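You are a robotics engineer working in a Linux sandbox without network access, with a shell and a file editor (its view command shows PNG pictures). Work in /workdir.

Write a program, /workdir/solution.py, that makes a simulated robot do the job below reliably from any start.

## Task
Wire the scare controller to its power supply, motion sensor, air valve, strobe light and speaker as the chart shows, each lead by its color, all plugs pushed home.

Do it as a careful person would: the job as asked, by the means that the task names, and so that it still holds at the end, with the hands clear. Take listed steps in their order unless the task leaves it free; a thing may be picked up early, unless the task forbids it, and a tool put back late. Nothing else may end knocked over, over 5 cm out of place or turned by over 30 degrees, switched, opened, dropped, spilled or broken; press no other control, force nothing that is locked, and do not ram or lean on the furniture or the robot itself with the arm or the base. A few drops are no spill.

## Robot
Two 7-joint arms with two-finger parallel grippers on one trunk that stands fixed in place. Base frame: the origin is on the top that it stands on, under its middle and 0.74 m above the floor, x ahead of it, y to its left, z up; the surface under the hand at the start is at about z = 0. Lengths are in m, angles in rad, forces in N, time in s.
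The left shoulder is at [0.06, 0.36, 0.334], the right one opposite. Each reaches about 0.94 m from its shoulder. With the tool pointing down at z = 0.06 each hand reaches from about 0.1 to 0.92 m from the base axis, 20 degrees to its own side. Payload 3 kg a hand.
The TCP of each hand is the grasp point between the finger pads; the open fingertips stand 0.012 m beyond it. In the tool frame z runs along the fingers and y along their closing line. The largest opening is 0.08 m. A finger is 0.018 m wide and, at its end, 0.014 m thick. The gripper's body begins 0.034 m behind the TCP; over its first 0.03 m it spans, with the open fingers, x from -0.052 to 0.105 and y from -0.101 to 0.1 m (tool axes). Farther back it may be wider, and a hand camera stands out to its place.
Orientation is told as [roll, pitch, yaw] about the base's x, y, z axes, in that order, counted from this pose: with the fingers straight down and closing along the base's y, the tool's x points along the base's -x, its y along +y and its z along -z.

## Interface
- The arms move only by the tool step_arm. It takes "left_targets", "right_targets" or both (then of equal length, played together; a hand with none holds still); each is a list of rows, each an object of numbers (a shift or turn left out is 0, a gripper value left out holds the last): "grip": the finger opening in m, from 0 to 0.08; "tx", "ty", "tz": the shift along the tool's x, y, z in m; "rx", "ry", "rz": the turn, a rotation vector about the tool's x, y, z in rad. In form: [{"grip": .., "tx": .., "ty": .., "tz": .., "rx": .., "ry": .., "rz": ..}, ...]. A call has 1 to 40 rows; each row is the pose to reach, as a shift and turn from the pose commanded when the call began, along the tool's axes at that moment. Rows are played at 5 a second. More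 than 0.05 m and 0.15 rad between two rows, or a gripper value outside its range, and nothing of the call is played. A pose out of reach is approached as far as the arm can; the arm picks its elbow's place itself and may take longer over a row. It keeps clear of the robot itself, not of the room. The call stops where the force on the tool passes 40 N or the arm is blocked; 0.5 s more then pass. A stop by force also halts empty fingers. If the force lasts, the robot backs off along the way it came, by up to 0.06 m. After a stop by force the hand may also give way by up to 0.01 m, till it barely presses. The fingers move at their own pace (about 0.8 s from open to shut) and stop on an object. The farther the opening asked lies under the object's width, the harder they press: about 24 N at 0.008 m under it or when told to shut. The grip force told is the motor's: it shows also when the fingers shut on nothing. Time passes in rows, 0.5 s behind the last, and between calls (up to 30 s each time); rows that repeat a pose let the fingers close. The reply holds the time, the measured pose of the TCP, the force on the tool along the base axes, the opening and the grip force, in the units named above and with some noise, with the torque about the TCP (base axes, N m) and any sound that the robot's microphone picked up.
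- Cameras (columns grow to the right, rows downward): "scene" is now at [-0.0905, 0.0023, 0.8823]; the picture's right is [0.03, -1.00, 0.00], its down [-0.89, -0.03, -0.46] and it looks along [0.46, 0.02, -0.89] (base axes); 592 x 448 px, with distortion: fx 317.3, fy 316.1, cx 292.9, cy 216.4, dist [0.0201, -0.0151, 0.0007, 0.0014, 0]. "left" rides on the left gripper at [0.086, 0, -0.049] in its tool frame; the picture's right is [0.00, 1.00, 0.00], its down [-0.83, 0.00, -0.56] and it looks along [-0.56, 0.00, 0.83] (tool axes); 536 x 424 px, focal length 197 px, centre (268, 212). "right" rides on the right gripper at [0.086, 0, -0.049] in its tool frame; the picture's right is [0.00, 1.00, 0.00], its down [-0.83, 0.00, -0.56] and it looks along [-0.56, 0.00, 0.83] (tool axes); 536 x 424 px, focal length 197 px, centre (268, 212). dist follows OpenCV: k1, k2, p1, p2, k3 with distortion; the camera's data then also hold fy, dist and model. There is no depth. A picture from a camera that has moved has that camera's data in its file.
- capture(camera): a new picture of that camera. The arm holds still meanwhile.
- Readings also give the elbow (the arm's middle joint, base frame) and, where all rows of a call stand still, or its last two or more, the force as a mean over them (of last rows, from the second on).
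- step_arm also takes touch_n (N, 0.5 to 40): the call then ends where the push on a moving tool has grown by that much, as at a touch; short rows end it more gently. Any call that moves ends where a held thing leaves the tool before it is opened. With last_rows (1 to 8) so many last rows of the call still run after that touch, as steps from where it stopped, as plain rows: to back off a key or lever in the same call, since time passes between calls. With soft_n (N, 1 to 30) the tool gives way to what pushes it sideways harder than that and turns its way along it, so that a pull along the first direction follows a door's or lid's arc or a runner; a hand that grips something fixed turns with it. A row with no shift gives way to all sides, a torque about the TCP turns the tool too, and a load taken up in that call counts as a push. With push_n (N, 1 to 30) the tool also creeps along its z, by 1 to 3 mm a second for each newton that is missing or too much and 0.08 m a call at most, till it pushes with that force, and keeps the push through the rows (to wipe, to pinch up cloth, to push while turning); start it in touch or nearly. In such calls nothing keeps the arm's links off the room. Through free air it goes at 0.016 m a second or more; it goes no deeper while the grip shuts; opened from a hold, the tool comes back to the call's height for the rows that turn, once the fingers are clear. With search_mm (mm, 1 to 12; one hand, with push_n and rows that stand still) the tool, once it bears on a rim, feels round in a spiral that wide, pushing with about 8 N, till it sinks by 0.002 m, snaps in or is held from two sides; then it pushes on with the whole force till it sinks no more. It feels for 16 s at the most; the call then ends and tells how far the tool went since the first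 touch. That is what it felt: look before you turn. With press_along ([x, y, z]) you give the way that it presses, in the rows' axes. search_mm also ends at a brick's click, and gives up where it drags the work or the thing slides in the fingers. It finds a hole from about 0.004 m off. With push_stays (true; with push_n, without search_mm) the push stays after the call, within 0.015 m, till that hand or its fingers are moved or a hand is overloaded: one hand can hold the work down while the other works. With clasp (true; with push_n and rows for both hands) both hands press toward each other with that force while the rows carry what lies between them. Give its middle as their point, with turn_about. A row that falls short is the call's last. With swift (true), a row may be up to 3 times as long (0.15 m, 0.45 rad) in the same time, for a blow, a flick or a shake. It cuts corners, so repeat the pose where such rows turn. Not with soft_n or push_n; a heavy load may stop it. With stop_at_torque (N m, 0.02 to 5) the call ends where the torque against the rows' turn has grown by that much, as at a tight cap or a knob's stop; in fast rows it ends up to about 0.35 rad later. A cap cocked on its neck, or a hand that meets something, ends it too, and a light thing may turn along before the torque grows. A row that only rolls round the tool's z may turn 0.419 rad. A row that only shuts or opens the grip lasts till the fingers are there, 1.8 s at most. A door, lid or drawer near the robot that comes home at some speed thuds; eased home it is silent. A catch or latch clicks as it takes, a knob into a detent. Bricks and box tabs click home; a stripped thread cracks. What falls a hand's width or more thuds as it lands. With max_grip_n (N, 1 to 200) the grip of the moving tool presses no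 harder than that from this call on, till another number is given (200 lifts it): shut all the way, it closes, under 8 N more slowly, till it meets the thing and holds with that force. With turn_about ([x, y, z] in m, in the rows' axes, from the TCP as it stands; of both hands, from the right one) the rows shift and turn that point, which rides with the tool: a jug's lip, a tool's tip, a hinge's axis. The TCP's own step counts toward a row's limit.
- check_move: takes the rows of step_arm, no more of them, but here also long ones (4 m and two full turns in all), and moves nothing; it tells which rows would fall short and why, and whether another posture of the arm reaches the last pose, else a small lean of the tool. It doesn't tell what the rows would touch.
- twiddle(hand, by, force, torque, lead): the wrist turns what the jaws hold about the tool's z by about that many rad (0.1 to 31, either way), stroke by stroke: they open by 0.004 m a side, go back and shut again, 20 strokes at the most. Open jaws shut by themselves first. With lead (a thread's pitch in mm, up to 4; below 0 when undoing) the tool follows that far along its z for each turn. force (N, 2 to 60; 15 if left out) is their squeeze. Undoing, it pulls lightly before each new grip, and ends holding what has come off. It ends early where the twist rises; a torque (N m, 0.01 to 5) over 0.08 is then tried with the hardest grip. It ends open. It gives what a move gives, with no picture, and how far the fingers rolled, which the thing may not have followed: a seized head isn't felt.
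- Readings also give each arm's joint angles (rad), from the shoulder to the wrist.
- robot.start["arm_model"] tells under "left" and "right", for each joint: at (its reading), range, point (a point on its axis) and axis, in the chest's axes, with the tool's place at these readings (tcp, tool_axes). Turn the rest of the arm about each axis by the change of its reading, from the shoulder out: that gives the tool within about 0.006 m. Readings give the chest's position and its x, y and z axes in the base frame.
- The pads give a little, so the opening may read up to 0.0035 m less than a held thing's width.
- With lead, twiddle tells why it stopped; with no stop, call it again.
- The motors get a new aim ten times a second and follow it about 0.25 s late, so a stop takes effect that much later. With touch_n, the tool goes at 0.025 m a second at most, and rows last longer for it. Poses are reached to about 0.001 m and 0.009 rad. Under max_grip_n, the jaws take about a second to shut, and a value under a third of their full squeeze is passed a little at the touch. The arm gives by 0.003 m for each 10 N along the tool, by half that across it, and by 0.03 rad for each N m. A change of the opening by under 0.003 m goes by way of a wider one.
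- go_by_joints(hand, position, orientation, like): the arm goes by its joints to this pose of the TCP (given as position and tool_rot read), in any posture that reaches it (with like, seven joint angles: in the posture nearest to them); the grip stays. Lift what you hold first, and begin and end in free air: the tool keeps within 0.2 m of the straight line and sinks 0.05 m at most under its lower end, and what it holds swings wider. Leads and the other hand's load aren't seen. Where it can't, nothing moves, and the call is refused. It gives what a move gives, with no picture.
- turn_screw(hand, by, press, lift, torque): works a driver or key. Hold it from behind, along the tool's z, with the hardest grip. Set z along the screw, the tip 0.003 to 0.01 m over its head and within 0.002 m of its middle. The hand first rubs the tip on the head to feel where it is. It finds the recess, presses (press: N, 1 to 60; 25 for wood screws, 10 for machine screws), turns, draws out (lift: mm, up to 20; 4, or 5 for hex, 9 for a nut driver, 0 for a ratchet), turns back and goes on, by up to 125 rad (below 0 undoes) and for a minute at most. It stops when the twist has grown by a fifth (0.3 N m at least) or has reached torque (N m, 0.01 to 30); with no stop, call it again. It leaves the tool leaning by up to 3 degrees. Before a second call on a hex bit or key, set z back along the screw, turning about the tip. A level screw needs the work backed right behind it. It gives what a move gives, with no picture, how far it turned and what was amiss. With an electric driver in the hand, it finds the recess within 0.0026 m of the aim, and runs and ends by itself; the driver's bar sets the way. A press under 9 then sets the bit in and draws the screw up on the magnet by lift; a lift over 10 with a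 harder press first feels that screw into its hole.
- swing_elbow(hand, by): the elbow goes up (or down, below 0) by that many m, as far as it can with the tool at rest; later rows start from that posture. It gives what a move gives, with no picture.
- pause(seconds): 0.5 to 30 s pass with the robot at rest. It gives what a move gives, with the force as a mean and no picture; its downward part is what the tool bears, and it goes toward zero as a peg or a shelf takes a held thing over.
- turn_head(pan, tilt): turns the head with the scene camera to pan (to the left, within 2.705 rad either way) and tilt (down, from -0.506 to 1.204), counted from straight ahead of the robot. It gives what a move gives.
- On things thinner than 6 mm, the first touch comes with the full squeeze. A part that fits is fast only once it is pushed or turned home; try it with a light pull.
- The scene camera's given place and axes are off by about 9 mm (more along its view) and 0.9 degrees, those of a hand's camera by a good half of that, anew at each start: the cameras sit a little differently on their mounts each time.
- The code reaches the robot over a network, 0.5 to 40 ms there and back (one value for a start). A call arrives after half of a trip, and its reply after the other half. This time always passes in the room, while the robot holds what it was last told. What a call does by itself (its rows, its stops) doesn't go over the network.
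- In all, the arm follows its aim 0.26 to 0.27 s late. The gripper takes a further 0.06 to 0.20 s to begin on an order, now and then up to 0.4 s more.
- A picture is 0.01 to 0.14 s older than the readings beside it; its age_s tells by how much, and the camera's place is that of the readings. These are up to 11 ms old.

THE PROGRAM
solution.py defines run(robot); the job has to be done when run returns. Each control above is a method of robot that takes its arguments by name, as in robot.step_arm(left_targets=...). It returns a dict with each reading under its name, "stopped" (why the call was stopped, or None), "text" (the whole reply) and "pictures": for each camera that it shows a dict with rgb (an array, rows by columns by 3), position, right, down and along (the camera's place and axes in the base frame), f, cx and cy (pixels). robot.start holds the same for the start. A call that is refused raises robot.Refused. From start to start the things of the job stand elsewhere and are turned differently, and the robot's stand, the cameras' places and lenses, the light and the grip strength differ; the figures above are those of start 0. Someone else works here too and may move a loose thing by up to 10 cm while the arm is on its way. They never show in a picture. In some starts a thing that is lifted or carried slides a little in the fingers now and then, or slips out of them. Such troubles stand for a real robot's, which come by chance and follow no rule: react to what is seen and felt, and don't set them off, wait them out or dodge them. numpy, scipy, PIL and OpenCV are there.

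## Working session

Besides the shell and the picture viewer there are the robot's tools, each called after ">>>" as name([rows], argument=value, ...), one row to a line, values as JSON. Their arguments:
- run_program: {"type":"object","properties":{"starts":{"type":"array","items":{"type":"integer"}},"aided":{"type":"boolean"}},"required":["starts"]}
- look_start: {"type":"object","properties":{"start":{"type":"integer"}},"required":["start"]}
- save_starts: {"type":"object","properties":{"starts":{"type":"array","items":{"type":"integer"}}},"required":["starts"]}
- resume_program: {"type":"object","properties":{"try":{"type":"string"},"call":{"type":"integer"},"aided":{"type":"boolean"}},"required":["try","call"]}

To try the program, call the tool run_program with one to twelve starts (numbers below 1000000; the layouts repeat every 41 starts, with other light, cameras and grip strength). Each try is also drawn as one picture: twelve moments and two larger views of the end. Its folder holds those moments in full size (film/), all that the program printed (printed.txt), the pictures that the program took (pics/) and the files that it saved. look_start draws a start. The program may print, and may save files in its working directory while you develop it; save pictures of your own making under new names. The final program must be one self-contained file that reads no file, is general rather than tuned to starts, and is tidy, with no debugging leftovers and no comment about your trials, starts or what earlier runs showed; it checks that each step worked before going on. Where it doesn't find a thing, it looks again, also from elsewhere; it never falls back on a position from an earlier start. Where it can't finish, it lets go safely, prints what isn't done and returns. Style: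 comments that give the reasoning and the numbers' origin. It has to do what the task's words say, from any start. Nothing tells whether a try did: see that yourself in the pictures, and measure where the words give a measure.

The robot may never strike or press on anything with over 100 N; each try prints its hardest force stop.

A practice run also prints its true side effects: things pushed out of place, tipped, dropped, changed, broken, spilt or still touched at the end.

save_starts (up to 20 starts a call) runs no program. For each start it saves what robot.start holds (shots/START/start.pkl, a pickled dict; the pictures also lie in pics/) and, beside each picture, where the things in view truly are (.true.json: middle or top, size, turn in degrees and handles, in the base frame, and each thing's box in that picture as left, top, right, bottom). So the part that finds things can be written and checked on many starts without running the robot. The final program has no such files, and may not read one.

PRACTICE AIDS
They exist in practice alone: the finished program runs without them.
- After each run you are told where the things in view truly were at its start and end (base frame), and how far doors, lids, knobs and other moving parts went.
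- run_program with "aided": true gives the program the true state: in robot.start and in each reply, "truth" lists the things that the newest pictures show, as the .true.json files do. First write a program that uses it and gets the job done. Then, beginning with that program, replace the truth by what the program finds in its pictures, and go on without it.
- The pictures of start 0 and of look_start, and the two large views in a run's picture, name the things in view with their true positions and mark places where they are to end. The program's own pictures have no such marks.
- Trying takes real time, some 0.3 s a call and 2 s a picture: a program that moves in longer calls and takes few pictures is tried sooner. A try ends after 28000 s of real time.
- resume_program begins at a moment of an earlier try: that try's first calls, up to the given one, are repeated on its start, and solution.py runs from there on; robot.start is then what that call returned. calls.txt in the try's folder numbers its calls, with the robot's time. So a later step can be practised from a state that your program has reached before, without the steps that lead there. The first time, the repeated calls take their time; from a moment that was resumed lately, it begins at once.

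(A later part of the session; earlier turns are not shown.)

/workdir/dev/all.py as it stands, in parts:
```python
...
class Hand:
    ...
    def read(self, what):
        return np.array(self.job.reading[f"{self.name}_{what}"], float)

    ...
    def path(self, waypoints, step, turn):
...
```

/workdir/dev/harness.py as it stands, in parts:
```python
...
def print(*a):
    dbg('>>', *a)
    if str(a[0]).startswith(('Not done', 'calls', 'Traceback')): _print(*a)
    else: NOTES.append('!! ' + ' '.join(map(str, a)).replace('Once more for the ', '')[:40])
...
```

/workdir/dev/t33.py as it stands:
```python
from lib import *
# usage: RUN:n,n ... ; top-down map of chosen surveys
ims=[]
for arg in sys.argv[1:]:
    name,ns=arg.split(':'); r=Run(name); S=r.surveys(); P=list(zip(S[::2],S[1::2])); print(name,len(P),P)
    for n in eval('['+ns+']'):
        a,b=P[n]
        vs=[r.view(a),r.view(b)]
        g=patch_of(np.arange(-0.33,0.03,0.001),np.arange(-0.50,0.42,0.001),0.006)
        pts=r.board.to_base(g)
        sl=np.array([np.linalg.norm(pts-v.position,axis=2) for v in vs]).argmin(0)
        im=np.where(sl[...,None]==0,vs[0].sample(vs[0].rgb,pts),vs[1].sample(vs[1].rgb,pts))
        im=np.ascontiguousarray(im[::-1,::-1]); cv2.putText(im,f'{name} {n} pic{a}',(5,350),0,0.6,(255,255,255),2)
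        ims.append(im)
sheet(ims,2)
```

View /workdir/tmp/a.png

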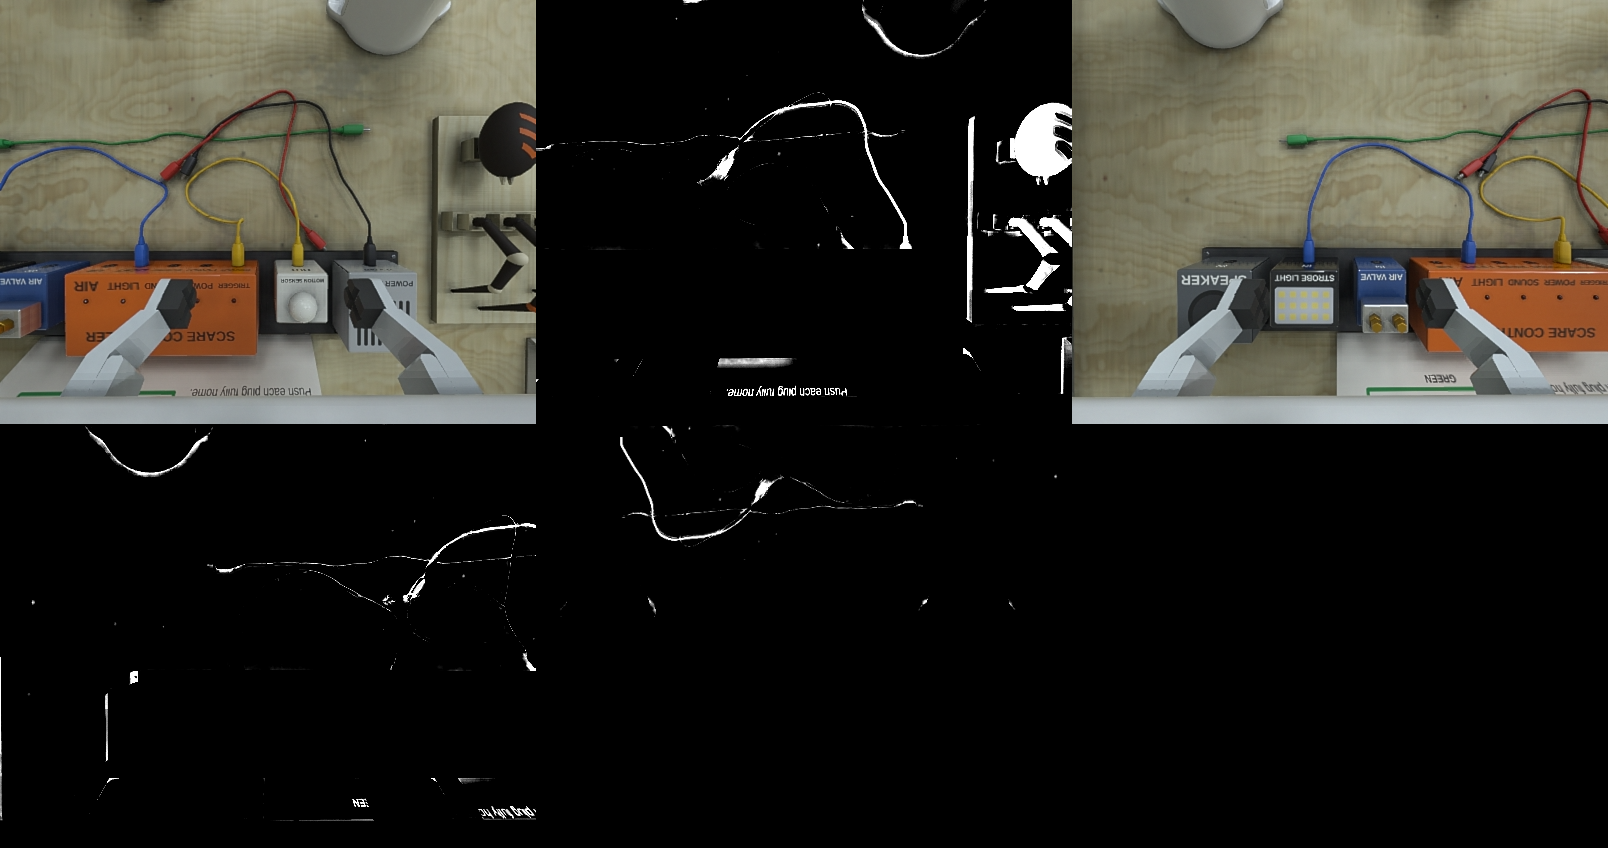

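>>> run_program(starts=[25,26,27,28,29,30,31,32,33,34,35,14], aided=true)

```text
start 25: the program ran to its end; ended at 828 s after 450 calls; force stops 0; side effects: none; picture: runs/020_start25/film.png
truly, at the start (base frame, m): yellow lead middle [0.321, 0.123, 0.003]; yellow plug middle [0.309, 0.362, 0.007], turned -178.0 degrees; yellow plug middle [0.326, -0.117, 0.007], turned -4.0 degrees; black lead middle [0.242, -0.114, 0.003]; black plug middle [0.222, 0.123, 0.007], turned 5.0 degrees; black plug middle [0.26, -0.351, 0.007], turned -176.0 degrees; green lead middle [0.307, 0.005, 0.004]; green plug middle [0.237, 0.271, 0.007], turned 19.0 degrees; green plug middle [0.365, -0.264, 0.007], turned -168.0 degrees; blue lead middle [0.41, -0.05, 0.003]; blue plug middle [0.412, 0.188, 0.007], turned 179.0 degrees; blue plug middle [0.407, -0.288, 0.007], turned 0.0 degrees; red lead middle [0.284, -0.007, 0.003]; red plug middle [0.294, 0.23, 0.007], turned 4.0 degrees; red plug middle [0.275, -0.244, 0.007], turned -2.0 degrees; wiring chart middle [0.676, -0.012, 0.133], turned -93.0 degrees
truly, at the end (base frame, m): yellow lead middle [0.346, 0.114, 0.022]; yellow plug middle [0.438, 0.215, 0.042], turned 85.0 degrees; yellow plug middle [0.438, 0.133, 0.042], turned -106.0 degrees; black lead middle [0.322, 0.198, 0.018]; black plug middle [0.436, 0.315, 0.042], turned -111.0 degrees; black plug middle [0.436, 0.089, 0.042], turned -139.0 degrees; green lead middle [0.34, -0.122, 0.016]; green plug middle [0.438, 0.045, 0.042], turned -81.0 degrees; green plug middle [0.438, -0.325, 0.042], turned -95.0 degrees; blue lead middle [0.332, -0.078, 0.021]; blue plug middle [0.436, 0.001, 0.042], turned -92.0 degrees; blue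 plug middle [0.436, -0.218, 0.042], turned -90.0 degrees; red lead middle [0.311, -0.081, 0.02]; red plug middle [0.436, -0.043, 0.042], turned -90.0 degrees; red plug middle [0.436, -0.125, 0.042], turned -74.0 degrees
blue 8 along l move; blue 5 along r move; blue 5 across r in; blue 8 across l in; green 9 along l move; green 9 across l in; green 4 across r in; yellow 1 across r in; yellow 2 across l in; red 7 across l in; red 6 across r in; black 0 across r in; black 3 cable r move; black 3 across l in; !! All ten plugs sit where the chart shows 
calls 450 checks 14 real s 854 clock 827.8 elbow -0.3655

start 26: the program ran to its end; ended at 679 s after 386 calls; force stops 1, the hardest at 40 N; side effects: none; picture: runs/020_start26/film.png
truly, at the start (base frame, m): yellow lead middle [0.337, 0.077, 0.004]; yellow plug middle [0.318, 0.316, 0.007], turned 2.0 degrees; yellow plug middle [0.356, -0.16, 0.007], turned 179.0 degrees; black lead middle [0.242, -0.145, 0.003]; black plug middle [0.252, 0.093, 0.007], turned -2.0 degrees; black plug middle [0.231, -0.382, 0.007], turned 177.0 degrees; green lead middle [0.296, -0.08, 0.003]; green plug middle [0.257, 0.189, 0.007], turned -171.0 degrees; green plug middle [0.351, -0.346, 0.007], turned 5.0 degrees; blue lead middle [0.381, -0.179, 0.003]; blue plug middle [0.392, 0.058, 0.007], turned -10.0 degrees; blue plug middle [0.391, -0.416, 0.007], turned 5.0 degrees; red lead middle [0.334, -0.098, 0.004]; red plug middle [0.375, 0.135, 0.007], turned -4.0 degrees; red plug middle [0.266, -0.326, 0.007], turned 162.0 degrees; wiring chart middle [0.683, 0.006, 0.133], turned -90.0 degrees
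truly, at the end (base frame, m): yellow lead middle [0.289, 0.053, 0.013]; yellow plug middle [0.438, 0.165, 0.042], turned -87.0 degrees; yellow plug middle [0.303, -0.157, 0.008], turned -158.0 degrees; black lead middle [0.239, -0.145, 0.003]; black plug middle [0.264, 0.09, 0.007], turned -13.0 degrees; black plug middle [0.231, -0.382, 0.007], turned 177.0 degrees; green lead middle [0.293, -0.082, 0.003]; green plug middle [0.257, 0.189, 0.007], turned -168.0 degrees; green plug middle [0.294, -0.351, 0.007], turned -15.0 degrees; blue lead middle [0.32, -0.15, 0.019]; blue plug middle [0.436, -0.049, 0.042], turned -78.0 degrees; blue plug middle [0.435, -0.267, 0.042], turned -122.0 degrees; red lead middle [0.29, -0.082, 0.018]; red plug middle [0.436, -0.093, 0.042], turned -92.0 degrees; red plug middle [0.377, -0.116, 0.008], turned 100.0 degrees
Not done: the black plug for socket 1 from the left is not plugged in.
Not done: the yellow plug for socket 2 from the left has not been pressed home.
Not done: the yellow plug for socket 3 from the left is not plugged in.
Not done: the black plug for socket 4 from the left is not plugged in.
Not done: the green plug for socket 5 from the left is not plugged in.
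Not done: the blue plug for socket 6 from the left has not been pressed home.
Not done: the red plug for socket 7 from the left has not been pressed home.
Not done: the red plug for socket 8 from the left has not been pressed home.
Not done: the blue plug for socket 9 from the left has not been pressed home.
Not done: the green plug for socket 10 from the left is not plugged in.
blue 5 along r move; blue 8 along l move; blue 8 askew l move; blue 8 across l in; blue 5 across r in; red 7 along l move; !! red lead: the arm can't make that move; cannot rise; red 7 cable l move; red 7 across l in; red 6 along r move; red 6 across r in; yellow 1 across r in; yellow 2 cable r move; !! yellow lead: the fingers shut to 0.0139 ; yellow 2 cable l move; !! yellow lead: a finger landed on somethin; yellow 2 cable l move; !! yellow lead: a finger landed on somethin; yellow 2 cable l move; !! yellow lead: the fingers shut to 0.0135 ; yellow 2 cable r move; !! yellow lead: a finger landed on somethin; yellow 2 cable r move; !! yellow lead: a finger landed on somethin; yellow 2 along l move; !! yellow lead: it snagged on something
calls 386 checks 18 real s 759 clock 679.0 elbow -0.3679

start 27: the program ran to its end; ended at 837 s after 435 calls; force stops 0; side effects: none; picture: runs/020_start27/film.png
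truly, at the start (base frame, m): yellow lead middle [0.361, 0.107, 0.003]; yellow plug middle [0.368, 0.347, 0.007], turned 178.0 degrees; yellow plug middle [0.353, -0.132, 0.007], turned -2.0 degrees; black lead middle [0.287, -0.137, 0.003]; black plug middle [0.283, 0.101, 0.007], turned 1.0 degrees; black plug middle [0.288, -0.375, 0.007], turned -180.0 degrees; green lead middle [0.239, 0.113, 0.003]; green plug middle [0.224, 0.385, 0.007], turned -175.0 degrees; green plug middle [0.174, -0.143, 0.007], turned -36.0 degrees; blue lead middle [0.409, -0.002, 0.003]; blue plug middle [0.389, 0.235, 0.007], turned -176.0 degrees; blue plug middle [0.428, -0.239, 0.007], turned 5.0 degrees; red lead middle [0.324, 0.086, 0.003]; red plug middle [0.325, 0.324, 0.007], turned 0.0 degrees; red plug middle [0.321, -0.152, 0.007], turned 0.0 degrees; short spider leg middle [0.443, 0.507, 0.055], turned 0.0 degrees
truly, at the end (base frame, m): yellow lead middle [0.342, 0.167, 0.019]; yellow plug middle [0.438, 0.265, 0.042], turned -58.0 degrees; yellow plug middle [0.438, 0.183, 0.042], turned 92.0 degrees; black lead middle [0.32, 0.25, 0.023]; black plug middle [0.436, 0.365, 0.042], turned -91.0 degrees; black plug middle [0.436, 0.139, 0.042], turned -77.0 degrees; green lead middle [0.33, -0.091, 0.017]; green plug middle [0.438, 0.095, 0.042], turned 51.0 degrees; green plug middle [0.438, -0.275, 0.042], turned -169.0 degrees; blue lead middle [0.339, -0.022, 0.017]; blue plug middle [0.436, 0.051, 0.042], turned -80.0 degrees; blue plug middle [0.436, -0.168, 0.042], turned 149.0 degrees; red lead middle [0.336, 0.013, 0.019]; red plug middle [0.436, 0.007, 0.042], turned -72.0 degrees; red plug middle [0.436, -0.075, 0.042], turned -107.0 degrees
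blue 5 along r move; blue 8 along l move; blue 8 across l in; blue 5 across r in; yellow 1 along r move; yellow 1 across r in; yellow 2 across l in; red 7 across l in; red 6 across r in; black 3 across l in; black 0 across r in; green 9 across l in; green 4 across r in; !! All ten plugs sit where the chart shows 
calls 435 checks 13 real s 868 clock 837.3 elbow -0.3859

start 28: the program ran to its end; ended at 1059 s after 585 calls; force stops 0; side effects: none; picture: runs/020_start28/film.png
truly, at the start (base frame, m): yellow lead middle [0.348, 0.009, 0.003]; yellow plug middle [0.357, 0.249, 0.007], turned 177.0 degrees; yellow plug middle [0.338, -0.231, 0.007], turned -2.0 degrees; black lead middle [0.181, -0.003, 0.003]; black plug middle [0.145, 0.232, 0.007], turned 9.0 degrees; black plug middle [0.215, -0.238, 0.007], turned -172.0 degrees; green lead middle [0.295, 0.102, 0.003]; green plug middle [0.33, 0.375, 0.007], turned -7.0 degrees; green plug middle [0.259, -0.17, 0.007], turned 172.0 degrees; blue lead middle [0.361, -0.086, 0.003]; blue plug middle [0.369, 0.152, 0.007], turned 178.0 degrees; blue plug middle [0.352, -0.323, 0.007], turned -2.0 degrees; red lead middle [0.31, -0.115, 0.003]; red plug middle [0.31, 0.123, 0.007], turned 0.0 degrees; red plug middle [0.309, -0.353, 0.007], turned 0.0 degrees; wiring chart middle [0.675, 0.003, 0.133], turned -91.0 degrees
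truly, at the end (base frame, m): yellow lead middle [0.348, 0.106, 0.019]; yellow plug middle [0.438, 0.215, 0.042], turned -35.0 degrees; yellow plug middle [0.438, 0.133, 0.042], turned 107.0 degrees; black lead middle [0.321, 0.197, 0.019]; black plug middle [0.436, 0.315, 0.042], turned -20.0 degrees; black plug middle [0.436, 0.089, 0.042], turned -116.0 degrees; green lead middle [0.331, -0.14, 0.016]; green plug middle [0.438, 0.045, 0.042], turned 11.0 degrees; green plug middle [0.438, -0.325, 0.042], turned -97.0 degrees; blue lead middle [0.345, -0.072, 0.016]; blue plug middle [0.436, 0.001, 0.042], turned -77.0 degrees; blue plug middle [0.436, -0.218, 0.042], turned -145.0 degrees; red lead middle [0.326, -0.052, 0.02]; red plug middle [0.436, -0.043, 0.042], turned 90.0 degrees; red plug middle [0.436, -0.125, 0.042], turned -121.0 degrees
blue 8 along l move; blue 8 across l in; blue 5 along r move; blue 5 across r in; yellow 1 along r move; yellow 1 across r in; yellow 2 across l in; green 9 across l in; green 4 along r move; green 4 across r in; red 7 along l move; !! red lead: the arm can't make that move; red 7 askew l move; red 7 across l in; red 6 cable l move; step over; red 6 across r in; black 0 across r in; !! black lead: the arm can't make that move; black 3 along l move; black 3 across l in; no top view; black 0 cable r move; no top view; black 0 cable r move; black 0 across r in; !! All ten plugs sit where the chart shows 
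calls 585 checks 21 real s 1044 clock 1059.3 elbow -0.3845

start 29: the program ran to its end; ended at 1021 s after 557 calls; force stops 0; side effects: none; picture: runs/020_start29/film.png
truly, at the start (base frame, m): yellow lead middle [0.41, 0.023, 0.003]; yellow plug middle [0.406, 0.263, 0.007], turned 179.0 degrees; yellow plug middle [0.391, -0.215, 0.007], turned -40.0 degrees; black lead middle [0.341, -0.054, 0.008]; black plug middle [0.315, 0.183, 0.007], turned 3.0 degrees; black plug middle [0.356, -0.291, 0.007], turned -178.0 degrees; green lead middle [0.345, 0.031, 0.003]; green plug middle [0.349, 0.305, 0.007], turned 1.0 degrees; green plug middle [0.327, -0.243, 0.007], turned 177.0 degrees; blue lead middle [0.401, -0.118, 0.003]; blue plug middle [0.383, 0.119, 0.007], turned -177.0 degrees; blue plug middle [0.42, -0.355, 0.007], turned -176.0 degrees; red lead middle [0.298, -0.179, 0.003]; red plug middle [0.293, 0.059, 0.007], turned 1.0 degrees; red plug middle [0.301, -0.417, 0.007], turned 1.0 degrees; wiring chart middle [0.679, -0.071, 0.133], turned -91.0 degrees
truly, at the end (base frame, m): yellow lead middle [0.382, 0.052, 0.025]; yellow plug middle [0.438, 0.165, 0.042], turned 91.0 degrees; yellow plug middle [0.438, 0.083, 0.042], turned 89.0 degrees; black lead middle [0.331, 0.125, 0.025]; black plug middle [0.436, 0.265, 0.042], turned -91.0 degrees; black plug middle [0.436, 0.039, 0.042], turned -91.0 degrees; green lead middle [0.33, -0.191, 0.016]; green plug middle [0.438, -0.005, 0.042], turned 87.0 degrees; green plug middle [0.438, -0.375, 0.042], turned 89.0 degrees; blue lead middle [0.386, -0.11, 0.033]; blue plug middle [0.436, -0.049, 0.042], turned -90.0 degrees; blue plug middle [0.436, -0.268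, 0.042], turned -94.0 degrees; red lead middle [0.311, -0.142, 0.021]; red plug middle [0.436, -0.093, 0.042], turned -110.0 degrees; red plug middle [0.436, -0.175, 0.042], turned -97.0 degrees
blue 8 along l move; blue 8 across l in; blue 5 along l move; blue 5 across r in; yellow 1 along r move; yellow 1 across r in; yellow 2 along l move; yellow 2 across l in; black 0 along r move; black 0 across r in; black 3 across l in; green 9 across l in; green 4 cable l move; !! green lead: a finger landed on something; green 4 across r in; !! green lead: another lead hangs over the ; green 4 cable l move; green 4 along l move; green 4 across l in; red 7 across l in; red 6 across r in; !! All ten plugs sit where the chart shows 
calls 557 checks 19 real s 1085 clock 1020.9 elbow -0.3979

start 30: the program ran to its end; ended at 950 s after 526 calls; force stops 1, the hardest at 40 N; side effects: none; picture: runs/020_start30/film.png
truly, at the start (base frame, m): yellow lead middle [0.415, 0.038, 0.003]; yellow plug middle [0.414, 0.278, 0.007], turned 180.0 degrees; yellow plug middle [0.414, -0.202, 0.007], turned 0.0 degrees; black lead middle [0.218, -0.176, 0.003]; black plug middle [0.211, 0.062, 0.007], turned 2.0 degrees; black plug middle [0.224, -0.413, 0.007], turned -179.0 degrees; green lead middle [0.304, -0.003, 0.004]; green plug middle [0.327, 0.268, 0.007], turned -178.0 degrees; green plug middle [0.275, -0.275, 0.007], turned -1.0 degrees; blue lead middle [0.379, -0.132, 0.003]; blue plug middle [0.403, 0.104, 0.007], turned 174.0 degrees; blue plug middle [0.354, -0.369, 0.007], turned -6.0 degrees; red lead middle [0.28, 0.028, 0.003]; red plug middle [0.233, 0.258, 0.007], turned 3.0 degrees; red plug middle [0.333, -0.2, 0.007], turned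 0.0 degrees; short spider leg middle [0.443, 0.457, 0.055], turned 0.0 degrees
truly, at the end (base frame, m): yellow lead middle [0.313, 0.16, 0.018]; yellow plug middle [0.438, 0.215, 0.042], turned 94.0 degrees; yellow plug middle [0.438, 0.133, 0.042], turned -111.0 degrees; black lead middle [0.321, 0.2, 0.021]; black plug middle [0.436, 0.315, 0.042], turned -159.0 degrees; black plug middle [0.436, 0.089, 0.042], turned 103.0 degrees; green lead middle [0.328, -0.14, 0.02]; green plug middle [0.438, 0.045, 0.042], turned -88.0 degrees; green plug middle [0.438, -0.325, 0.042], turned -164.0 degrees; blue lead middle [0.321, -0.11, 0.018]; blue plug middle [0.436, 0.001, 0.042], turned -82.0 degrees; blue plug middle [0.436, -0.218, 0.042], turned 93.0 degrees; red lead middle [0.315, -0.063, 0.019]; red plug middle [0.436, -0.043, 0.042], turned 74.0 degrees; red plug middle [0.436, -0.125, 0.042], turned -4.0 degrees
yellow 1 along r move; yellow 1 across r in; yellow 2 along l move; yellow 2 across l in; blue 8 along l move; blue 8 across l in; blue 5 cable r move; blue 5 across r in; red 7 cable l move; red 6 across r in; red 7 cable r move; red 7 across l in; green 9 across l in; green 4 cable l move; green 4 across r in; black 0 across r in; black 3 across l in; !! All ten plugs sit where the chart shows 
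calls 526 checks 17 real s 929 clock 949.6 elbow -0.3789

start 31: the program ran to its end; ended at 897 s after 486 calls; force stops 0; side effects: none; picture: runs/020_start31/film.png
truly, at the start (base frame, m): yellow lead middle [0.418, 0.097, 0.003]; yellow plug middle [0.412, 0.337, 0.007], turned 1.0 degrees; yellow plug middle [0.423, -0.143, 0.007], turned 2.0 degrees; black lead middle [0.206, -0.168, 0.003]; black plug middle [0.187, 0.069, 0.007], turned 5.0 degrees; black plug middle [0.224, -0.405, 0.007], turned -176.0 degrees; green lead middle [0.281, -0.001, 0.003]; green plug middle [0.274, 0.273, 0.007], turned 1.0 degrees; green plug middle [0.286, -0.276, 0.007], turned -179.0 degrees; blue lead middle [0.39, -0.16, 0.004]; blue plug middle [0.379, 0.073, 0.007], turned -166.0 degrees; blue plug middle [0.411, -0.392, 0.007], turned -160.0 degrees; red lead middle [0.366, -0.006, 0.003]; red plug middle [0.316, 0.225, 0.007], turned 12.0 degrees; red plug middle [0.42, -0.235, 0.007], turned 5.0 degrees; wiring chart middle [0.67, -0.075, 0.133], turned -92.0 degrees
truly, at the end (base frame, m): yellow lead middle [0.313, 0.109, 0.019]; yellow plug middle [0.438, 0.165, 0.042], turned 10.0 degrees; yellow plug middle [0.438, 0.083, 0.042], turned -135.0 degrees; black lead middle [0.321, 0.151, 0.021]; black plug middle [0.436, 0.265, 0.042], turned -120.0 degrees; black plug middle [0.436, 0.039, 0.042], turned -101.0 degrees; green lead middle [0.33, -0.191, 0.019]; green plug middle [0.438, -0.005, 0.042], turned 31.0 degrees; green plug middle [0.438, -0.375, 0.042], turned 96.0 degrees; blue lead middle [0.321, -0.153, 0.018]; blue plug middle [0.436, -0.049, 0.042], turned 7.0 degrees; blue plug middle [0.436, -0.268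, 0.042], turned 137.0 degrees; red lead middle [0.327, -0.1, 0.014]; red plug middle [0.436, -0.093, 0.042], turned 102.0 degrees; red plug middle [0.436, -0.175, 0.042], turned 170.0 degrees
yellow 2 along l move; yellow 1 cable r move; yellow 2 across r in; yellow 1 across r in; red 7 along l move; red 7 across l in; red 6 across r in; blue 8 cable l move; blue 8 across l in; blue 5 cable l move; blue 5 across l in; green 9 across l in; green 4 cable l move; green 4 across r in; black 0 across r in; black 3 across l in; !! All ten plugs sit where the chart shows 
calls 486 checks 16 real s 907 clock 896.7 elbow -0.3656

start 32: the program ran to its end; ended at 969 s after 530 calls; force stops 0; side effects: none; picture: runs/020_start32/film.png
truly, at the start (base frame, m): yellow lead middle [0.373, 0.07, 0.003]; yellow plug middle [0.37, 0.308, 0.007], turned 177.0 degrees; yellow plug middle [0.427, -0.16, 0.007], turned -157.0 degrees; black lead middle [0.239, 0.015, 0.004]; black plug middle [0.314, 0.237, 0.007], turned -13.0 degrees; black plug middle [0.212, -0.212, 0.007], turned -168.0 degrees; green lead middle [0.268, -0.049, 0.003]; green plug middle [0.256, 0.223, 0.007], turned -9.0 degrees; green plug middle [0.27, -0.323, 0.007], turned -178.0 degrees; blue lead middle [0.415, -0.002, 0.003]; blue plug middle [0.425, 0.236, 0.007], turned 177.0 degrees; blue plug middle [0.405, -0.239, 0.007], turned -2.0 degrees; red lead middle [0.335, -0.114, 0.003]; red plug middle [0.311, 0.122, 0.007], turned 6.0 degrees; red plug middle [0.358, -0.351, 0.007], turned 6.0 degrees; wiring chart middle [0.675, -0.009, 0.133], turned -87.0 degrees
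truly, at the end (base frame, m): yellow lead middle [0.321, 0.138, 0.019]; yellow plug middle [0.438, 0.215, 0.042], turned 83.0 degrees; yellow plug middle [0.438, 0.133, 0.042], turned 104.0 degrees; black lead middle [0.321, 0.198, 0.02]; black plug middle [0.436, 0.315, 0.042], turned -166.0 degrees; black plug middle [0.436, 0.089, 0.042], turned -75.0 degrees; green lead middle [0.329, -0.141, 0.02]; green plug middle [0.438, 0.045, 0.042], turned -77.0 degrees; green plug middle [0.438, -0.325, 0.042], turned -104.0 degrees; blue lead middle [0.323, -0.124, 0.018]; blue plug middle [0.436, 0.001, 0.042], turned -58.0 degrees; blue plug middle [0.436, -0.218, 0.042], turned -126.0 degrees; red lead middle [0.339, -0.131, 0.025]; red plug middle [0.436, -0.043, 0.042], turned -92.0 degrees; red plug middle [0.436, -0.125, 0.042], turned 71.0 degrees
yellow 1 along r move; yellow 1 across r in; yellow 2 cable r move; yellow 2 across r in; blue 8 along l move; blue 8 across l in; blue 5 cable l move; blue 5 across l in; red 7 along l move; red 7 across l in; red 6 cable l move; red 6 across l in; !! red lead: it snagged on something; red 6 cable l move; red 6 across l in; black 0 across r in; black 3 across l in; green 9 across l in; green 4 across r in; !! All ten plugs sit where the chart shows 
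calls 530 checks 18 real s 1015 clock 969.0 elbow -0.3801

start 33: the program ran to its end; ended at 1454 s after 753 calls; force stops 1, the hardest at 40 N; side effects: none; picture: runs/020_start33/film.png
truly, at the start (base frame, m): yellow lead middle [0.366, 0.02, 0.003]; yellow plug middle [0.368, 0.26, 0.007], turned 179.0 degrees; yellow plug middle [0.364, -0.22, 0.007], turned 0.0 degrees; black lead middle [0.314, -0.306, 0.003]; black plug middle [0.326, -0.069, 0.007], turned -3.0 degrees; black plug middle [0.3, -0.544, 0.007], turned 177.0 degrees; green lead middle [0.321, -0.078, 0.003]; green plug middle [0.281, 0.194, 0.007], turned 8.0 degrees; green plug middle [0.359, -0.35, 0.007], turned -172.0 degrees; blue lead middle [0.398, -0.236, 0.003]; blue plug middle [0.377, 0.001, 0.007], turned -179.0 degrees; blue plug middle [0.423, -0.472, 0.007], turned 7.0 degrees; red lead middle [0.264, -0.07, 0.003]; red plug middle [0.234, 0.166, 0.007], turned 7.0 degrees; red plug middle [0.292, -0.306, 0.007], turned 7.0 degrees; wiring chart middle [0.678, -0.087, 0.133], turned -93.0 degrees
truly, at the end (base frame, m): yellow lead middle [0.346, 0.025, 0.019]; yellow plug middle [0.438, 0.115, 0.042], turned 68.0 degrees; yellow plug middle [0.438, 0.033, 0.042], turned -89.0 degrees; black lead middle [0.329, 0.083, 0.018]; black plug middle [0.436, 0.215, 0.042], turned 91.0 degrees; black plug middle [0.436, -0.011, 0.042], turned 149.0 degrees; green lead middle [0.348, -0.223, 0.022]; green plug middle [0.438, -0.055, 0.042], turned 92.0 degrees; green plug middle [0.438, -0.425, 0.042], turned 90.0 degrees; blue lead middle [0.343, -0.169, 0.017]; blue plug middle [0.436, -0.099, 0.042], turned -46.0 degrees; blue plug middle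 [0.436, -0.318, 0.042], turned -74.0 degrees; red lead middle [0.351, -0.112, 0.027]; red plug middle [0.436, -0.143, 0.042], turned -103.0 degrees; red plug middle [0.436, -0.225, 0.042], turned 8.0 degrees
blue lead: a finger landed on something; blue 5 across r in; blue 8 cable l move; blue 8 across l in; yellow 1 askew r move; yellow 1 across r in; yellow 2 along l move; yellow 2 across l in; green 4 across r in; green 9 along l move; cannot rise; green 9 reversed l move; green 9 across r in; !! green lead: the arm can't make that move; green 9 reversed l move; green 9 across r in; !! green lead: the arm can't make that move; green 9 reversed r move; green 9 across r in; !! green lead: the arm can't make that move; green 9 reversed r move; green 9 reversed r move; green 9 across r in; red 7 across l in; red 6 across r in; black 0 across r in; black 3 cable l move; !! black lead: a finger landed on something; black 3 cable r move; !! black lead: a finger landed on something; black 3 cable l move; step over; !! black lead: it snagged on something; black 3 cable l move; !! black lead: a finger landed on something; black 3 across l in; !! black lead: another lead hangs over the ; black 3 across l in; !! Looking again: stopped in row 12 (right ; !! All ten plugs sit where the chart shows 
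calls 753 checks 29 real s 1424 clock 1454.5 elbow -0.5805

start 34: the program ran to its end; ended at 1540 s after 858 calls; force stops 1, the hardest at 40 N; side effects: none; picture: runs/020_start34/film.png
truly, at the start (base frame, m): yellow lead middle [0.355, 0.043, 0.003]; yellow plug middle [0.365, 0.282, 0.007], turned 177.0 degrees; yellow plug middle [0.343, -0.197, 0.007], turned -2.0 degrees; black lead middle [0.168, -0.024, 0.003]; black plug middle [0.148, 0.212, 0.007], turned 5.0 degrees; black plug middle [0.186, -0.262, 0.007], turned -176.0 degrees; green lead middle [0.242, -0.034, 0.003]; green plug middle [0.242, 0.241, 0.007], turned 0.0 degrees; green plug middle [0.239, -0.309, 0.007], turned 180.0 degrees; blue lead middle [0.386, -0.113, 0.003]; blue plug middle [0.419, 0.122, 0.007], turned 170.0 degrees; blue plug middle [0.354, -0.349, 0.007], turned -7.0 degrees; red lead middle [0.407, -0.189, 0.003]; red plug middle [0.385, 0.04, 0.007], turned -154.0 degrees; red plug middle [0.38, -0.423, 0.007], turned 177.0 degrees; wiring chart middle [0.666, -0.056, 0.133], turned -91.0 degrees
truly, at the end (base frame, m): yellow lead middle [0.384, 0.095, 0.035]; yellow plug middle [0.438, 0.215, 0.042], turned -40.0 degrees; yellow plug middle [0.438, 0.133, 0.042], turned 105.0 degrees; black lead middle [0.322, 0.195, 0.022]; black plug middle [0.436, 0.315, 0.042], turned -93.0 degrees; black plug middle [0.436, 0.089, 0.042], turned -95.0 degrees; green lead middle [0.332, -0.146, 0.017]; green plug middle [0.438, 0.045, 0.042], turned -43.0 degrees; green plug middle [0.438, -0.325, 0.042], turned -107.0 degrees; blue lead middle [0.334, -0.087, 0.017]; blue plug middle [0.436, 0.001, 0.042], turned 49.0 degrees; blue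 plug middle [0.436, -0.218, 0.042], turned 135.0 degrees; red lead middle [0.352, -0.081, 0.024]; red plug middle [0.436, -0.043, 0.043], turned -134.0 degrees; red plug middle [0.436, -0.125, 0.042], turned -133.0 degrees
across l in; !! red lead: the plug has slipped from the ; red 6 cable l move; yellow 1 along r move; yellow 1 across r in; yellow 2 cable r move; step over; !! yellow lead: it snagged on something; yellow 2 cable r move; step over; !! yellow lead: it snagged on something; yellow 2 cable r move; step over; !! yellow lead: it snagged on something; yellow 2 across l in; red 6 cable r move; !! red lead: a finger landed on something; red 6 cable r move; step over; !! red lead: it snagged on something; red 6 across r in; !! red lead: a finger landed on something; red 6 across r in; !! red lead: the fingers shut to 0.0023 m; red 6 cable l move; !! red lead: the cable is not where it was; green 4 across r in; green 9 along l move; green 9 across l in; black 0 across r in; !! black lead: the arm can't make that move; black 3 along l move; black 3 across l in; no top view; black 0 cable r move; no top view; black 0 cable r move; black 0 across r in; red 6 askew l move; red 6 across l in; !! red lead: the plug has tipped too far in; red 6 across l in; !! All ten plugs sit where the chart shows 
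calls 858 checks 33 real s 1768 clock 1539.6 elbow -0.3849

start 35: the program ran to its end; ended at 647 s after 374 calls; force stops 0; side effects: none; picture: runs/020_start35/film.png
truly, at the start (base frame, m): yellow lead middle [0.392, 0.083, 0.004]; yellow plug middle [0.367, 0.321, 0.007], turned -173.0 degrees; yellow plug middle [0.418, -0.155, 0.007], turned 5.0 degrees; black lead middle [0.233, -0.051, 0.003]; black plug middle [0.24, 0.187, 0.007], turned -2.0 degrees; black plug middle [0.224, -0.288, 0.007], turned 178.0 degrees; green lead middle [0.332, 0.064, 0.003]; green plug middle [0.327, 0.339, 0.007], turned 1.0 degrees; green plug middle [0.329, -0.211, 0.007], turned 178.0 degrees; blue lead middle [0.387, 0.016, 0.003]; blue plug middle [0.408, 0.242, 0.007], turned -166.0 degrees; blue plug middle [0.372, -0.212, 0.007], turned -166.0 degrees; red lead middle [0.343, -0.126, 0.003]; red plug middle [0.366, 0.111, 0.007], turned -6.0 degrees; red plug middle [0.323, -0.363, 0.007], turned -4.0 degrees; short spider leg middle [0.443, 0.457, 0.055], turned 0.0 degrees
truly, at the end (base frame, m): yellow lead middle [0.315, 0.153, 0.02]; yellow plug middle [0.438, 0.215, 0.042], turned -48.0 degrees; yellow plug middle [0.438, 0.133, 0.042], turned -60.0 degrees; black lead middle [0.232, -0.05, 0.003]; black plug middle [0.24, 0.187, 0.007], turned -2.0 degrees; black plug middle [0.224, -0.288, 0.007], turned 177.0 degrees; green lead middle [0.322, 0.064, 0.003]; green plug middle [0.327, 0.339, 0.007], turned -179.0 degrees; green plug middle [0.325, -0.21, 0.007], turned 9.0 degrees; blue lead middle [0.329, -0.084, 0.022]; blue plug middle [0.435, 0.001, 0.04], turned 24.0 degrees; blue plug middle [0.436, -0.218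, 0.042], turned -163.0 degrees; red lead middle [0.34, -0.077, 0.012]; red plug middle [0.42, 0.088, 0.007], turned 135.0 degrees; red plug middle [0.436, -0.125, 0.042], turned 4.0 degrees
Not done: the black plug for socket 1 from the left is not plugged in.
Not done: the yellow plug for socket 2 from the left has not been pressed home.
Not done: the yellow plug for socket 3 from the left has not been pressed home.
Not done: the black plug for socket 4 from the left is not plugged in.
Not done: the green plug for socket 5 from the left is not plugged in.
Not done: the blue plug for socket 6 from the left has not been pressed home.
Not done: the red plug for socket 7 from the left is not plugged in.
Not done: the red plug for socket 8 from the left has not been pressed home.
Not done: the blue plug for socket 9 from the left has not been pressed home.
Not done: the green plug for socket 10 from the left is not plugged in.
yellow 1 along r move; yellow 1 across r in; yellow 2 askew l move; wedged [-5.8  0.5  0.5]; yellow 2 across l in; blue 8 along l move; blue 8 across l in; blue 5 cable l move; blue 5 across l in; red 7 across l in; red 6 along l move; !! red lead: a finger landed on something; red 6 cable l move; !! red lead: a finger landed on something; red 6 cable l move; !! red lead: a finger landed on something; red 6 along l move; !! red lead: a finger landed on something; red 6 cable l move; step over; !! red lead: it snagged on something; red 6 cable r move; !! red lead: a finger landed on something; red 6 cable r move; !! red lead: a finger landed on something
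calls 374 checks 16 real s 739 clock 647.2 elbow -0.383

start 14: the program ran to its end; ended at 1006 s after 543 calls; force stops 1, the hardest at 40 N; side effects: none; picture: runs/020_start14/film.png
truly, at the start (base frame, m): yellow lead middle [0.43, 0.055, 0.003]; yellow plug middle [0.428, 0.295, 0.007], turned 180.0 degrees; yellow plug middle [0.431, -0.185, 0.007], turned 1.0 degrees; black lead middle [0.181, -0.003, 0.003]; black plug middle [0.175, 0.234, 0.007], turned 2.0 degrees; black plug middle [0.186, -0.241, 0.007], turned -179.0 degrees; green lead middle [0.305, 0.005, 0.003]; green plug middle [0.266, 0.275, 0.007], turned -171.0 degrees; green plug middle [0.35, -0.264, 0.007], turned 4.0 degrees; blue lead middle [0.32, 0.083, 0.004]; blue plug middle [0.309, 0.32, 0.007], turned -179.0 degrees; blue plug middle [0.318, -0.155, 0.008], turned -66.0 degrees; red lead middle [0.361, -0.074, 0.003]; red plug middle [0.311, 0.158, 0.007], turned 13.0 degrees; red plug middle [0.404, -0.308, 0.007], turned 11.0 degrees; wiring chart middle [0.678, 0.04, 0.133], turned -90.0 degrees
truly, at the end (base frame, m): yellow lead middle [0.364, 0.152, 0.022]; yellow plug middle [0.438, 0.265, 0.042], turned -86.0 degrees; yellow plug middle [0.438, 0.183, 0.042], turned 44.0 degrees; black lead middle [0.349, 0.215, 0.021]; black plug middle [0.436, 0.365, 0.042], turned 73.0 degrees; black plug middle [0.436, 0.139, 0.042], turned -171.0 degrees; green lead middle [0.357, -0.105, 0.015]; green plug middle [0.438, 0.095, 0.042], turned -89.0 degrees; green plug middle [0.438, -0.275, 0.042], turned -109.0 degrees; blue lead middle [0.353, -0.013, 0.016]; blue plug middle [0.436, 0.051, 0.042], turned -95.0 degrees; blue plug middle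 [0.436, -0.168, 0.042], turned 89.0 degrees; red lead middle [0.318, -0.063, 0.022]; red plug middle [0.436, 0.007, 0.042], turned -86.0 degrees; red plug middle [0.436, -0.075, 0.042], turned -143.0 degrees
yellow 1 along r move; yellow 1 across r in; yellow 2 askew l move; wedged [-17.5  -3.5  10. ]; yellow 2 askew l move; wedged [-5.   0.   0.7]; yellow 2 across l in; red 7 along l move; red 7 across l in; red 6 cable l move; red 6 across r in; green 9 along l move; green 9 across l in; green 4 across r in; blue 5 across r in; blue 8 cable r move; !! blue lead: a finger landed on something; blue 8 across l in; black 3 across l in; !! black lead: the arm can't make that move; no top view; black 0 across r in; !! black lead: the arm can't make that move; no top view; black 0 along r move; black 0 across r in; black 3 across r in; !! All ten plugs sit where the chart shows 
calls 543 checks 20 real s 1038 clock 1005.6 elbow -0.3701
```

```bash
cd /workdir/dev; python3 t33.py 020_start26:8,9,10,11,12,17 020_start35:7,8,9,10,13,15 | cut -c1-80
```

```text
020_start26 18 [(12, 13), (16, 17), (20, 21), (24, 25), (29, 30), (35, 36), (38,
020_start35 16 [(12, 13), (16, 17), (21, 22), (26, 27), (32, 33), (36, 37), (42,
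```

View /workdir/tmp/a.png

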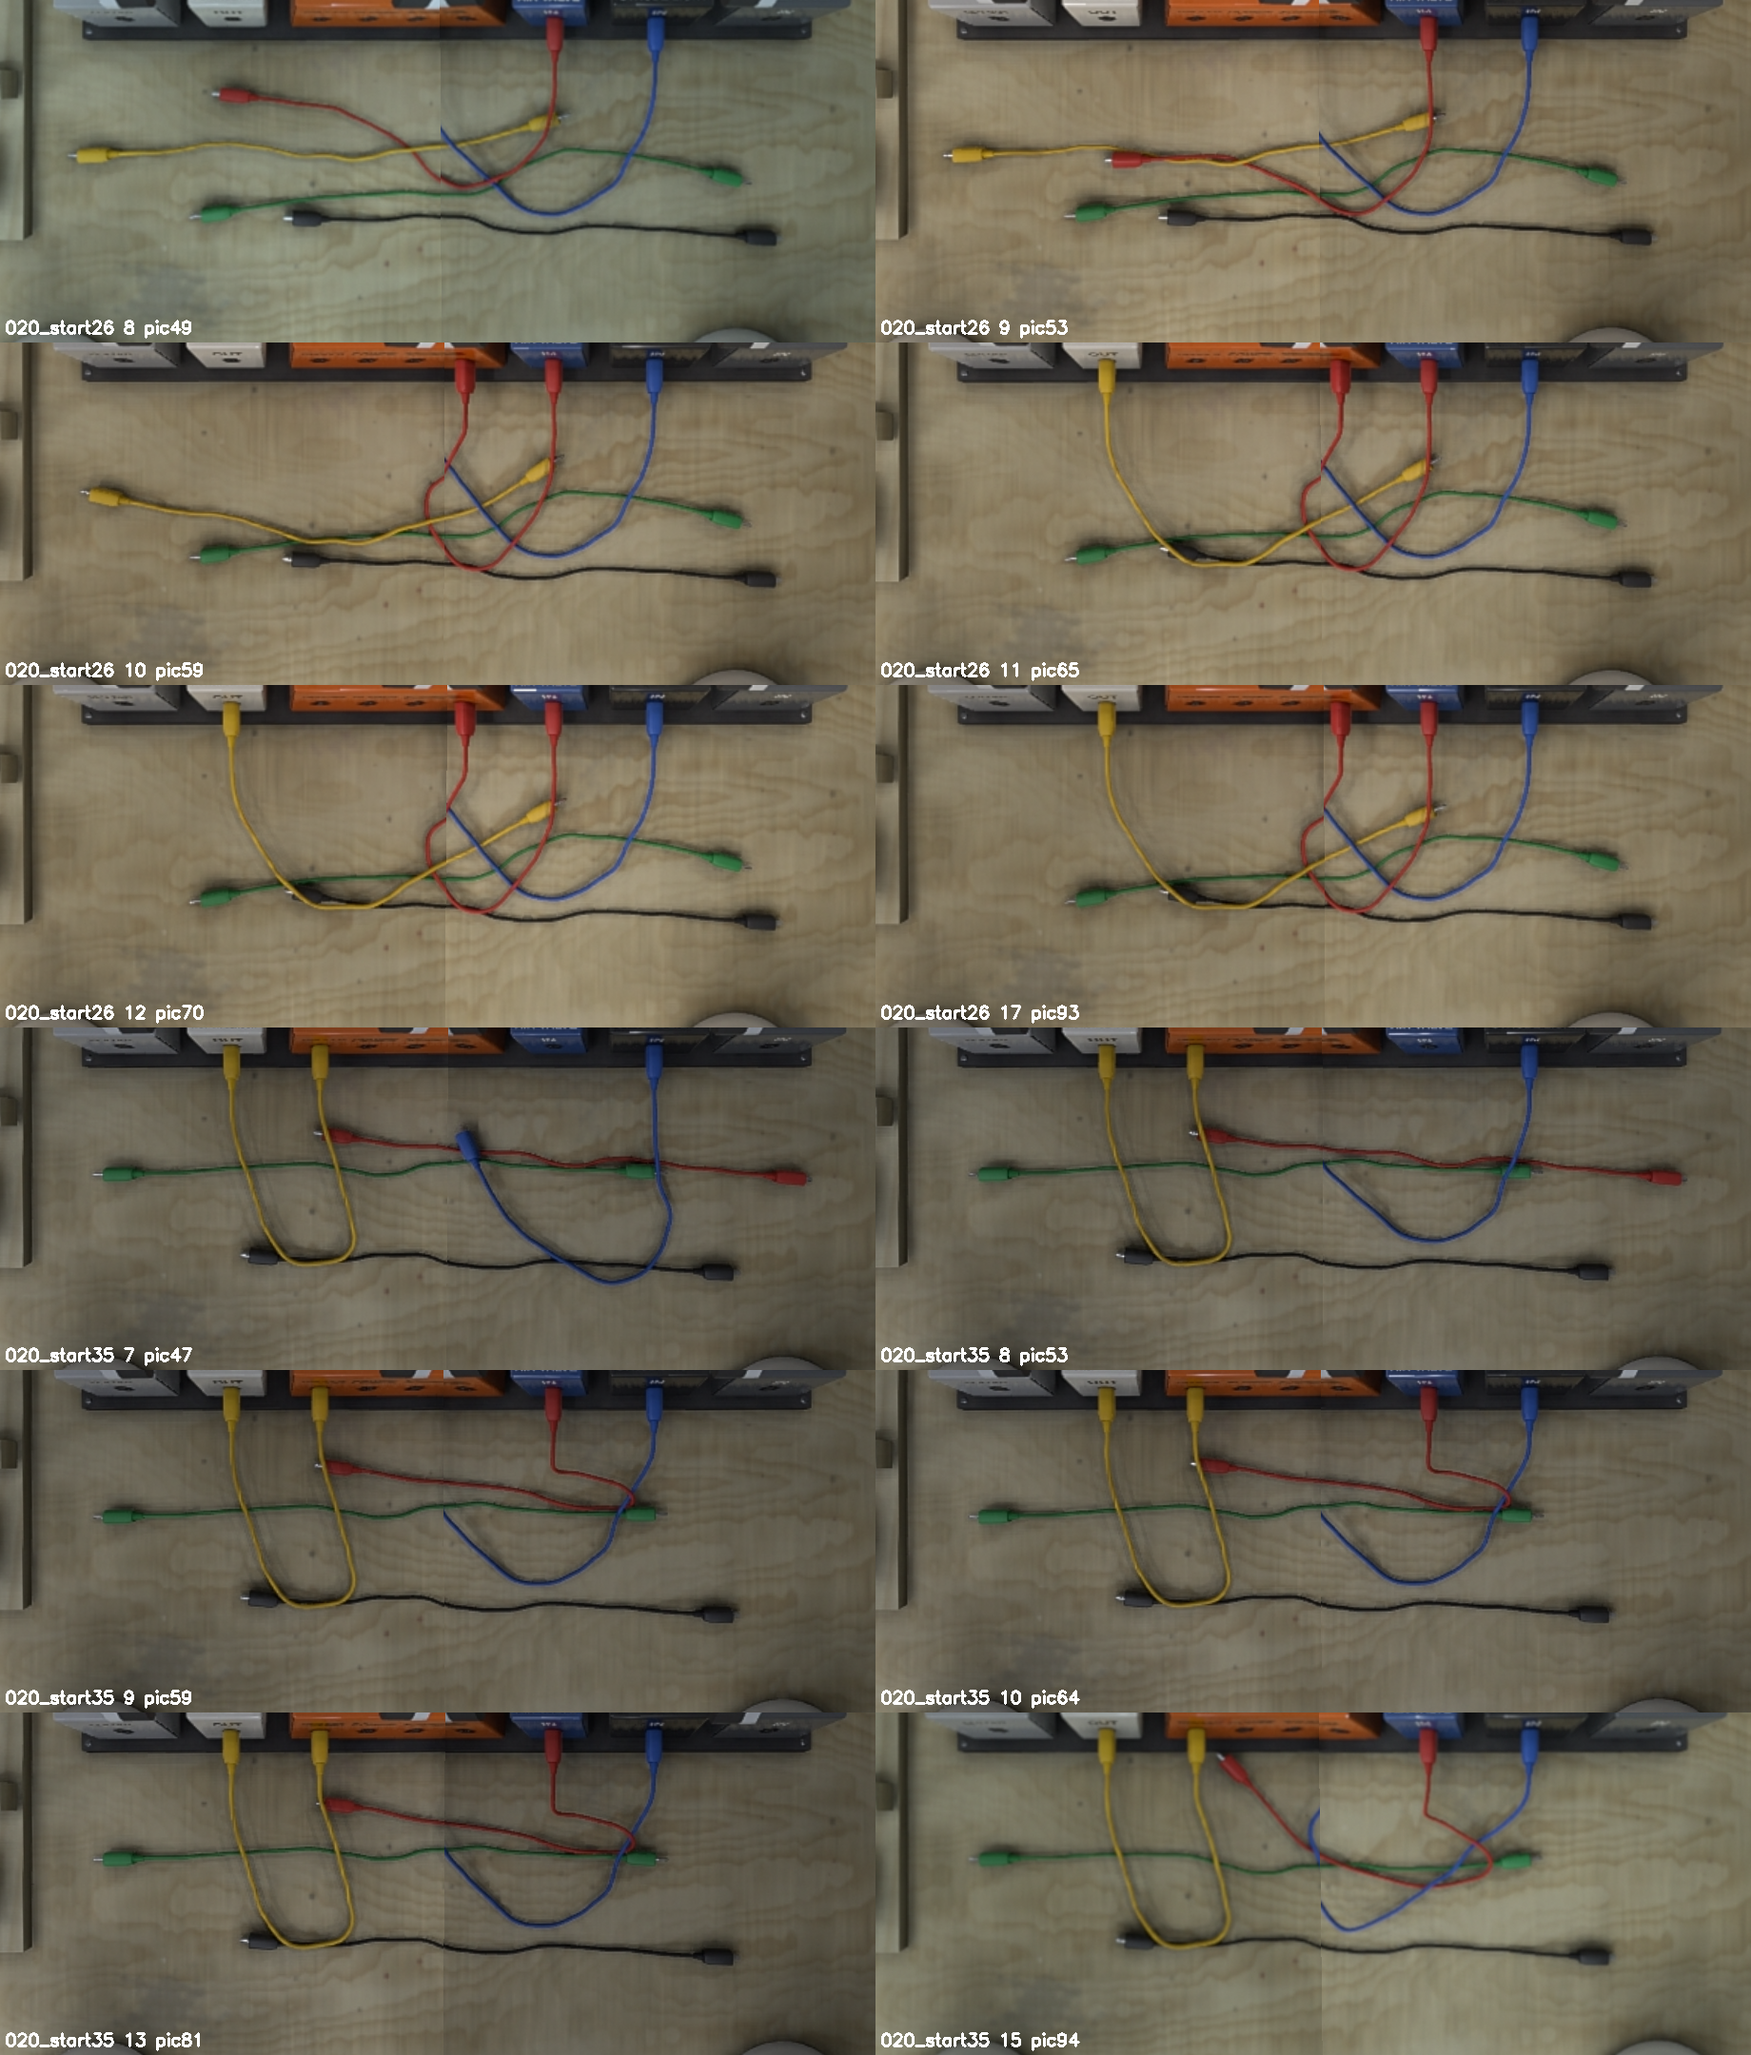

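```bash
cd /workdir/dev; cat > t39.py <<'E'
import glob,os,re,sys,numpy as np,collections
C=collections.Counter()
for d in sorted(glob.glob('/workdir/runs/'+sys.argv[1])):
    T=open(d+'/log.txt').read().split('\n'); name=os.path.basename(d)
    by=float([l for l in T if l.startswith('sockets')][-1].split('[')[2].split()[1])
    S=[i for i,l in enumerate(T) if l.startswith('== step')]
    for a,b in zip(S,S[1:]+[len(T)]):
        w=T[a].split(); kind=w[5]+' '+w[7]
        tr=[l for l in T[a:b] if l.startswith('>> Once')]
        res=tr[0].split(': ')[1][:22] if tr else 'ok'
        res=re.sub(r'[\d.]+','',res); C[kind,res]+=1
        if 'finger landed' in res or 'shut' in res:
            l=[l for l in T[a:b] if "'touch_n': 3.0" in l][0]
            p=np.array(re.findall(r'\[([^\]]*)\]',l)[0].split(','),float)
            print(name,*w[2:9],'depth %.3f y %.3f z %.4f'%(0.451-p[0],p[1]-by,p[2]),tr[0].split(': ')[1] if 'shut' in res else '', re.search(r'turn=(\S+)',T[a+1]).group(1)[:5])
for k in sorted(C): print(k,C[k])
E
python3 t39.py '0[12][90]_*'
```

```text
019_start14 170.4 yellow 2 cable r move 4.57 depth 0.086 y -0.139 z 0.0162  0.5,
019_start14 196.7 yellow 2 cable r move 5.94 depth 0.113 y -0.094 z 0.0162  3.141
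019_start14 226.1 yellow 2 cable r move 6.63 depth 0.102 y -0.114 z 0.0162  0.5,
019_start14 681.2 blue 5 cable l move 2.87 depth 0.143 y -0.005 z 0.0153  3.141
019_start14 725.3 blue 5 cable l move 4.34 depth 0.145 y -0.008 z 0.0156  3.141
019_start14 1129.5 yellow 2 across r in 5.09 depth 0.058 y -0.163 z 0.0209 the fingers shut to 0.0026 m 0.0,
019_start18 80.4 blue 8 cable l move 3.92 depth 0.100 y -0.091 z 0.0162  0.5,
019_start22 675.4 green 9 across l in 0.03 depth 0.139 y -0.189 z 0.0190  0.0,
020_start14 655.8 blue 8 cable r move 5.18 depth 0.139 y -0.177 z 0.0162  3.641
020_start26 490.2 yellow 2 cable r move 3.16 depth 0.132 y -0.097 z 0.0124 the fingers shut to 0.0139 m 3.141
020_start26 516.7 yellow 2 cable l move 3.59 depth 0.122 y -0.118 z 0.0162  -0.5,
020_start26 539.7 yellow 2 cable l move 3.71 depth 0.113 y -0.135 z 0.0159  -0.5,
020_start26 558.8 yellow 2 cable l move 5.71 depth 0.111 y -0.139 z 0.0124 the fingers shut to 0.0135 m -0.5,
020_start26 588.1 yellow 2 cable r move 5.35 depth 0.153 y -0.051 z 0.0160  3.141
020_start26 611.6 yellow 2 cable r move 6.3 depth 0.171 y -0.019 z 0.0161  3.141Traceback (most recent call last):
  File "/workdir/dev/t39.py", line 8, in <module>
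    w=T[a].split(); kind=w[5]+' '+w[7]
                         ~^^^
IndexError: list index out of range
```

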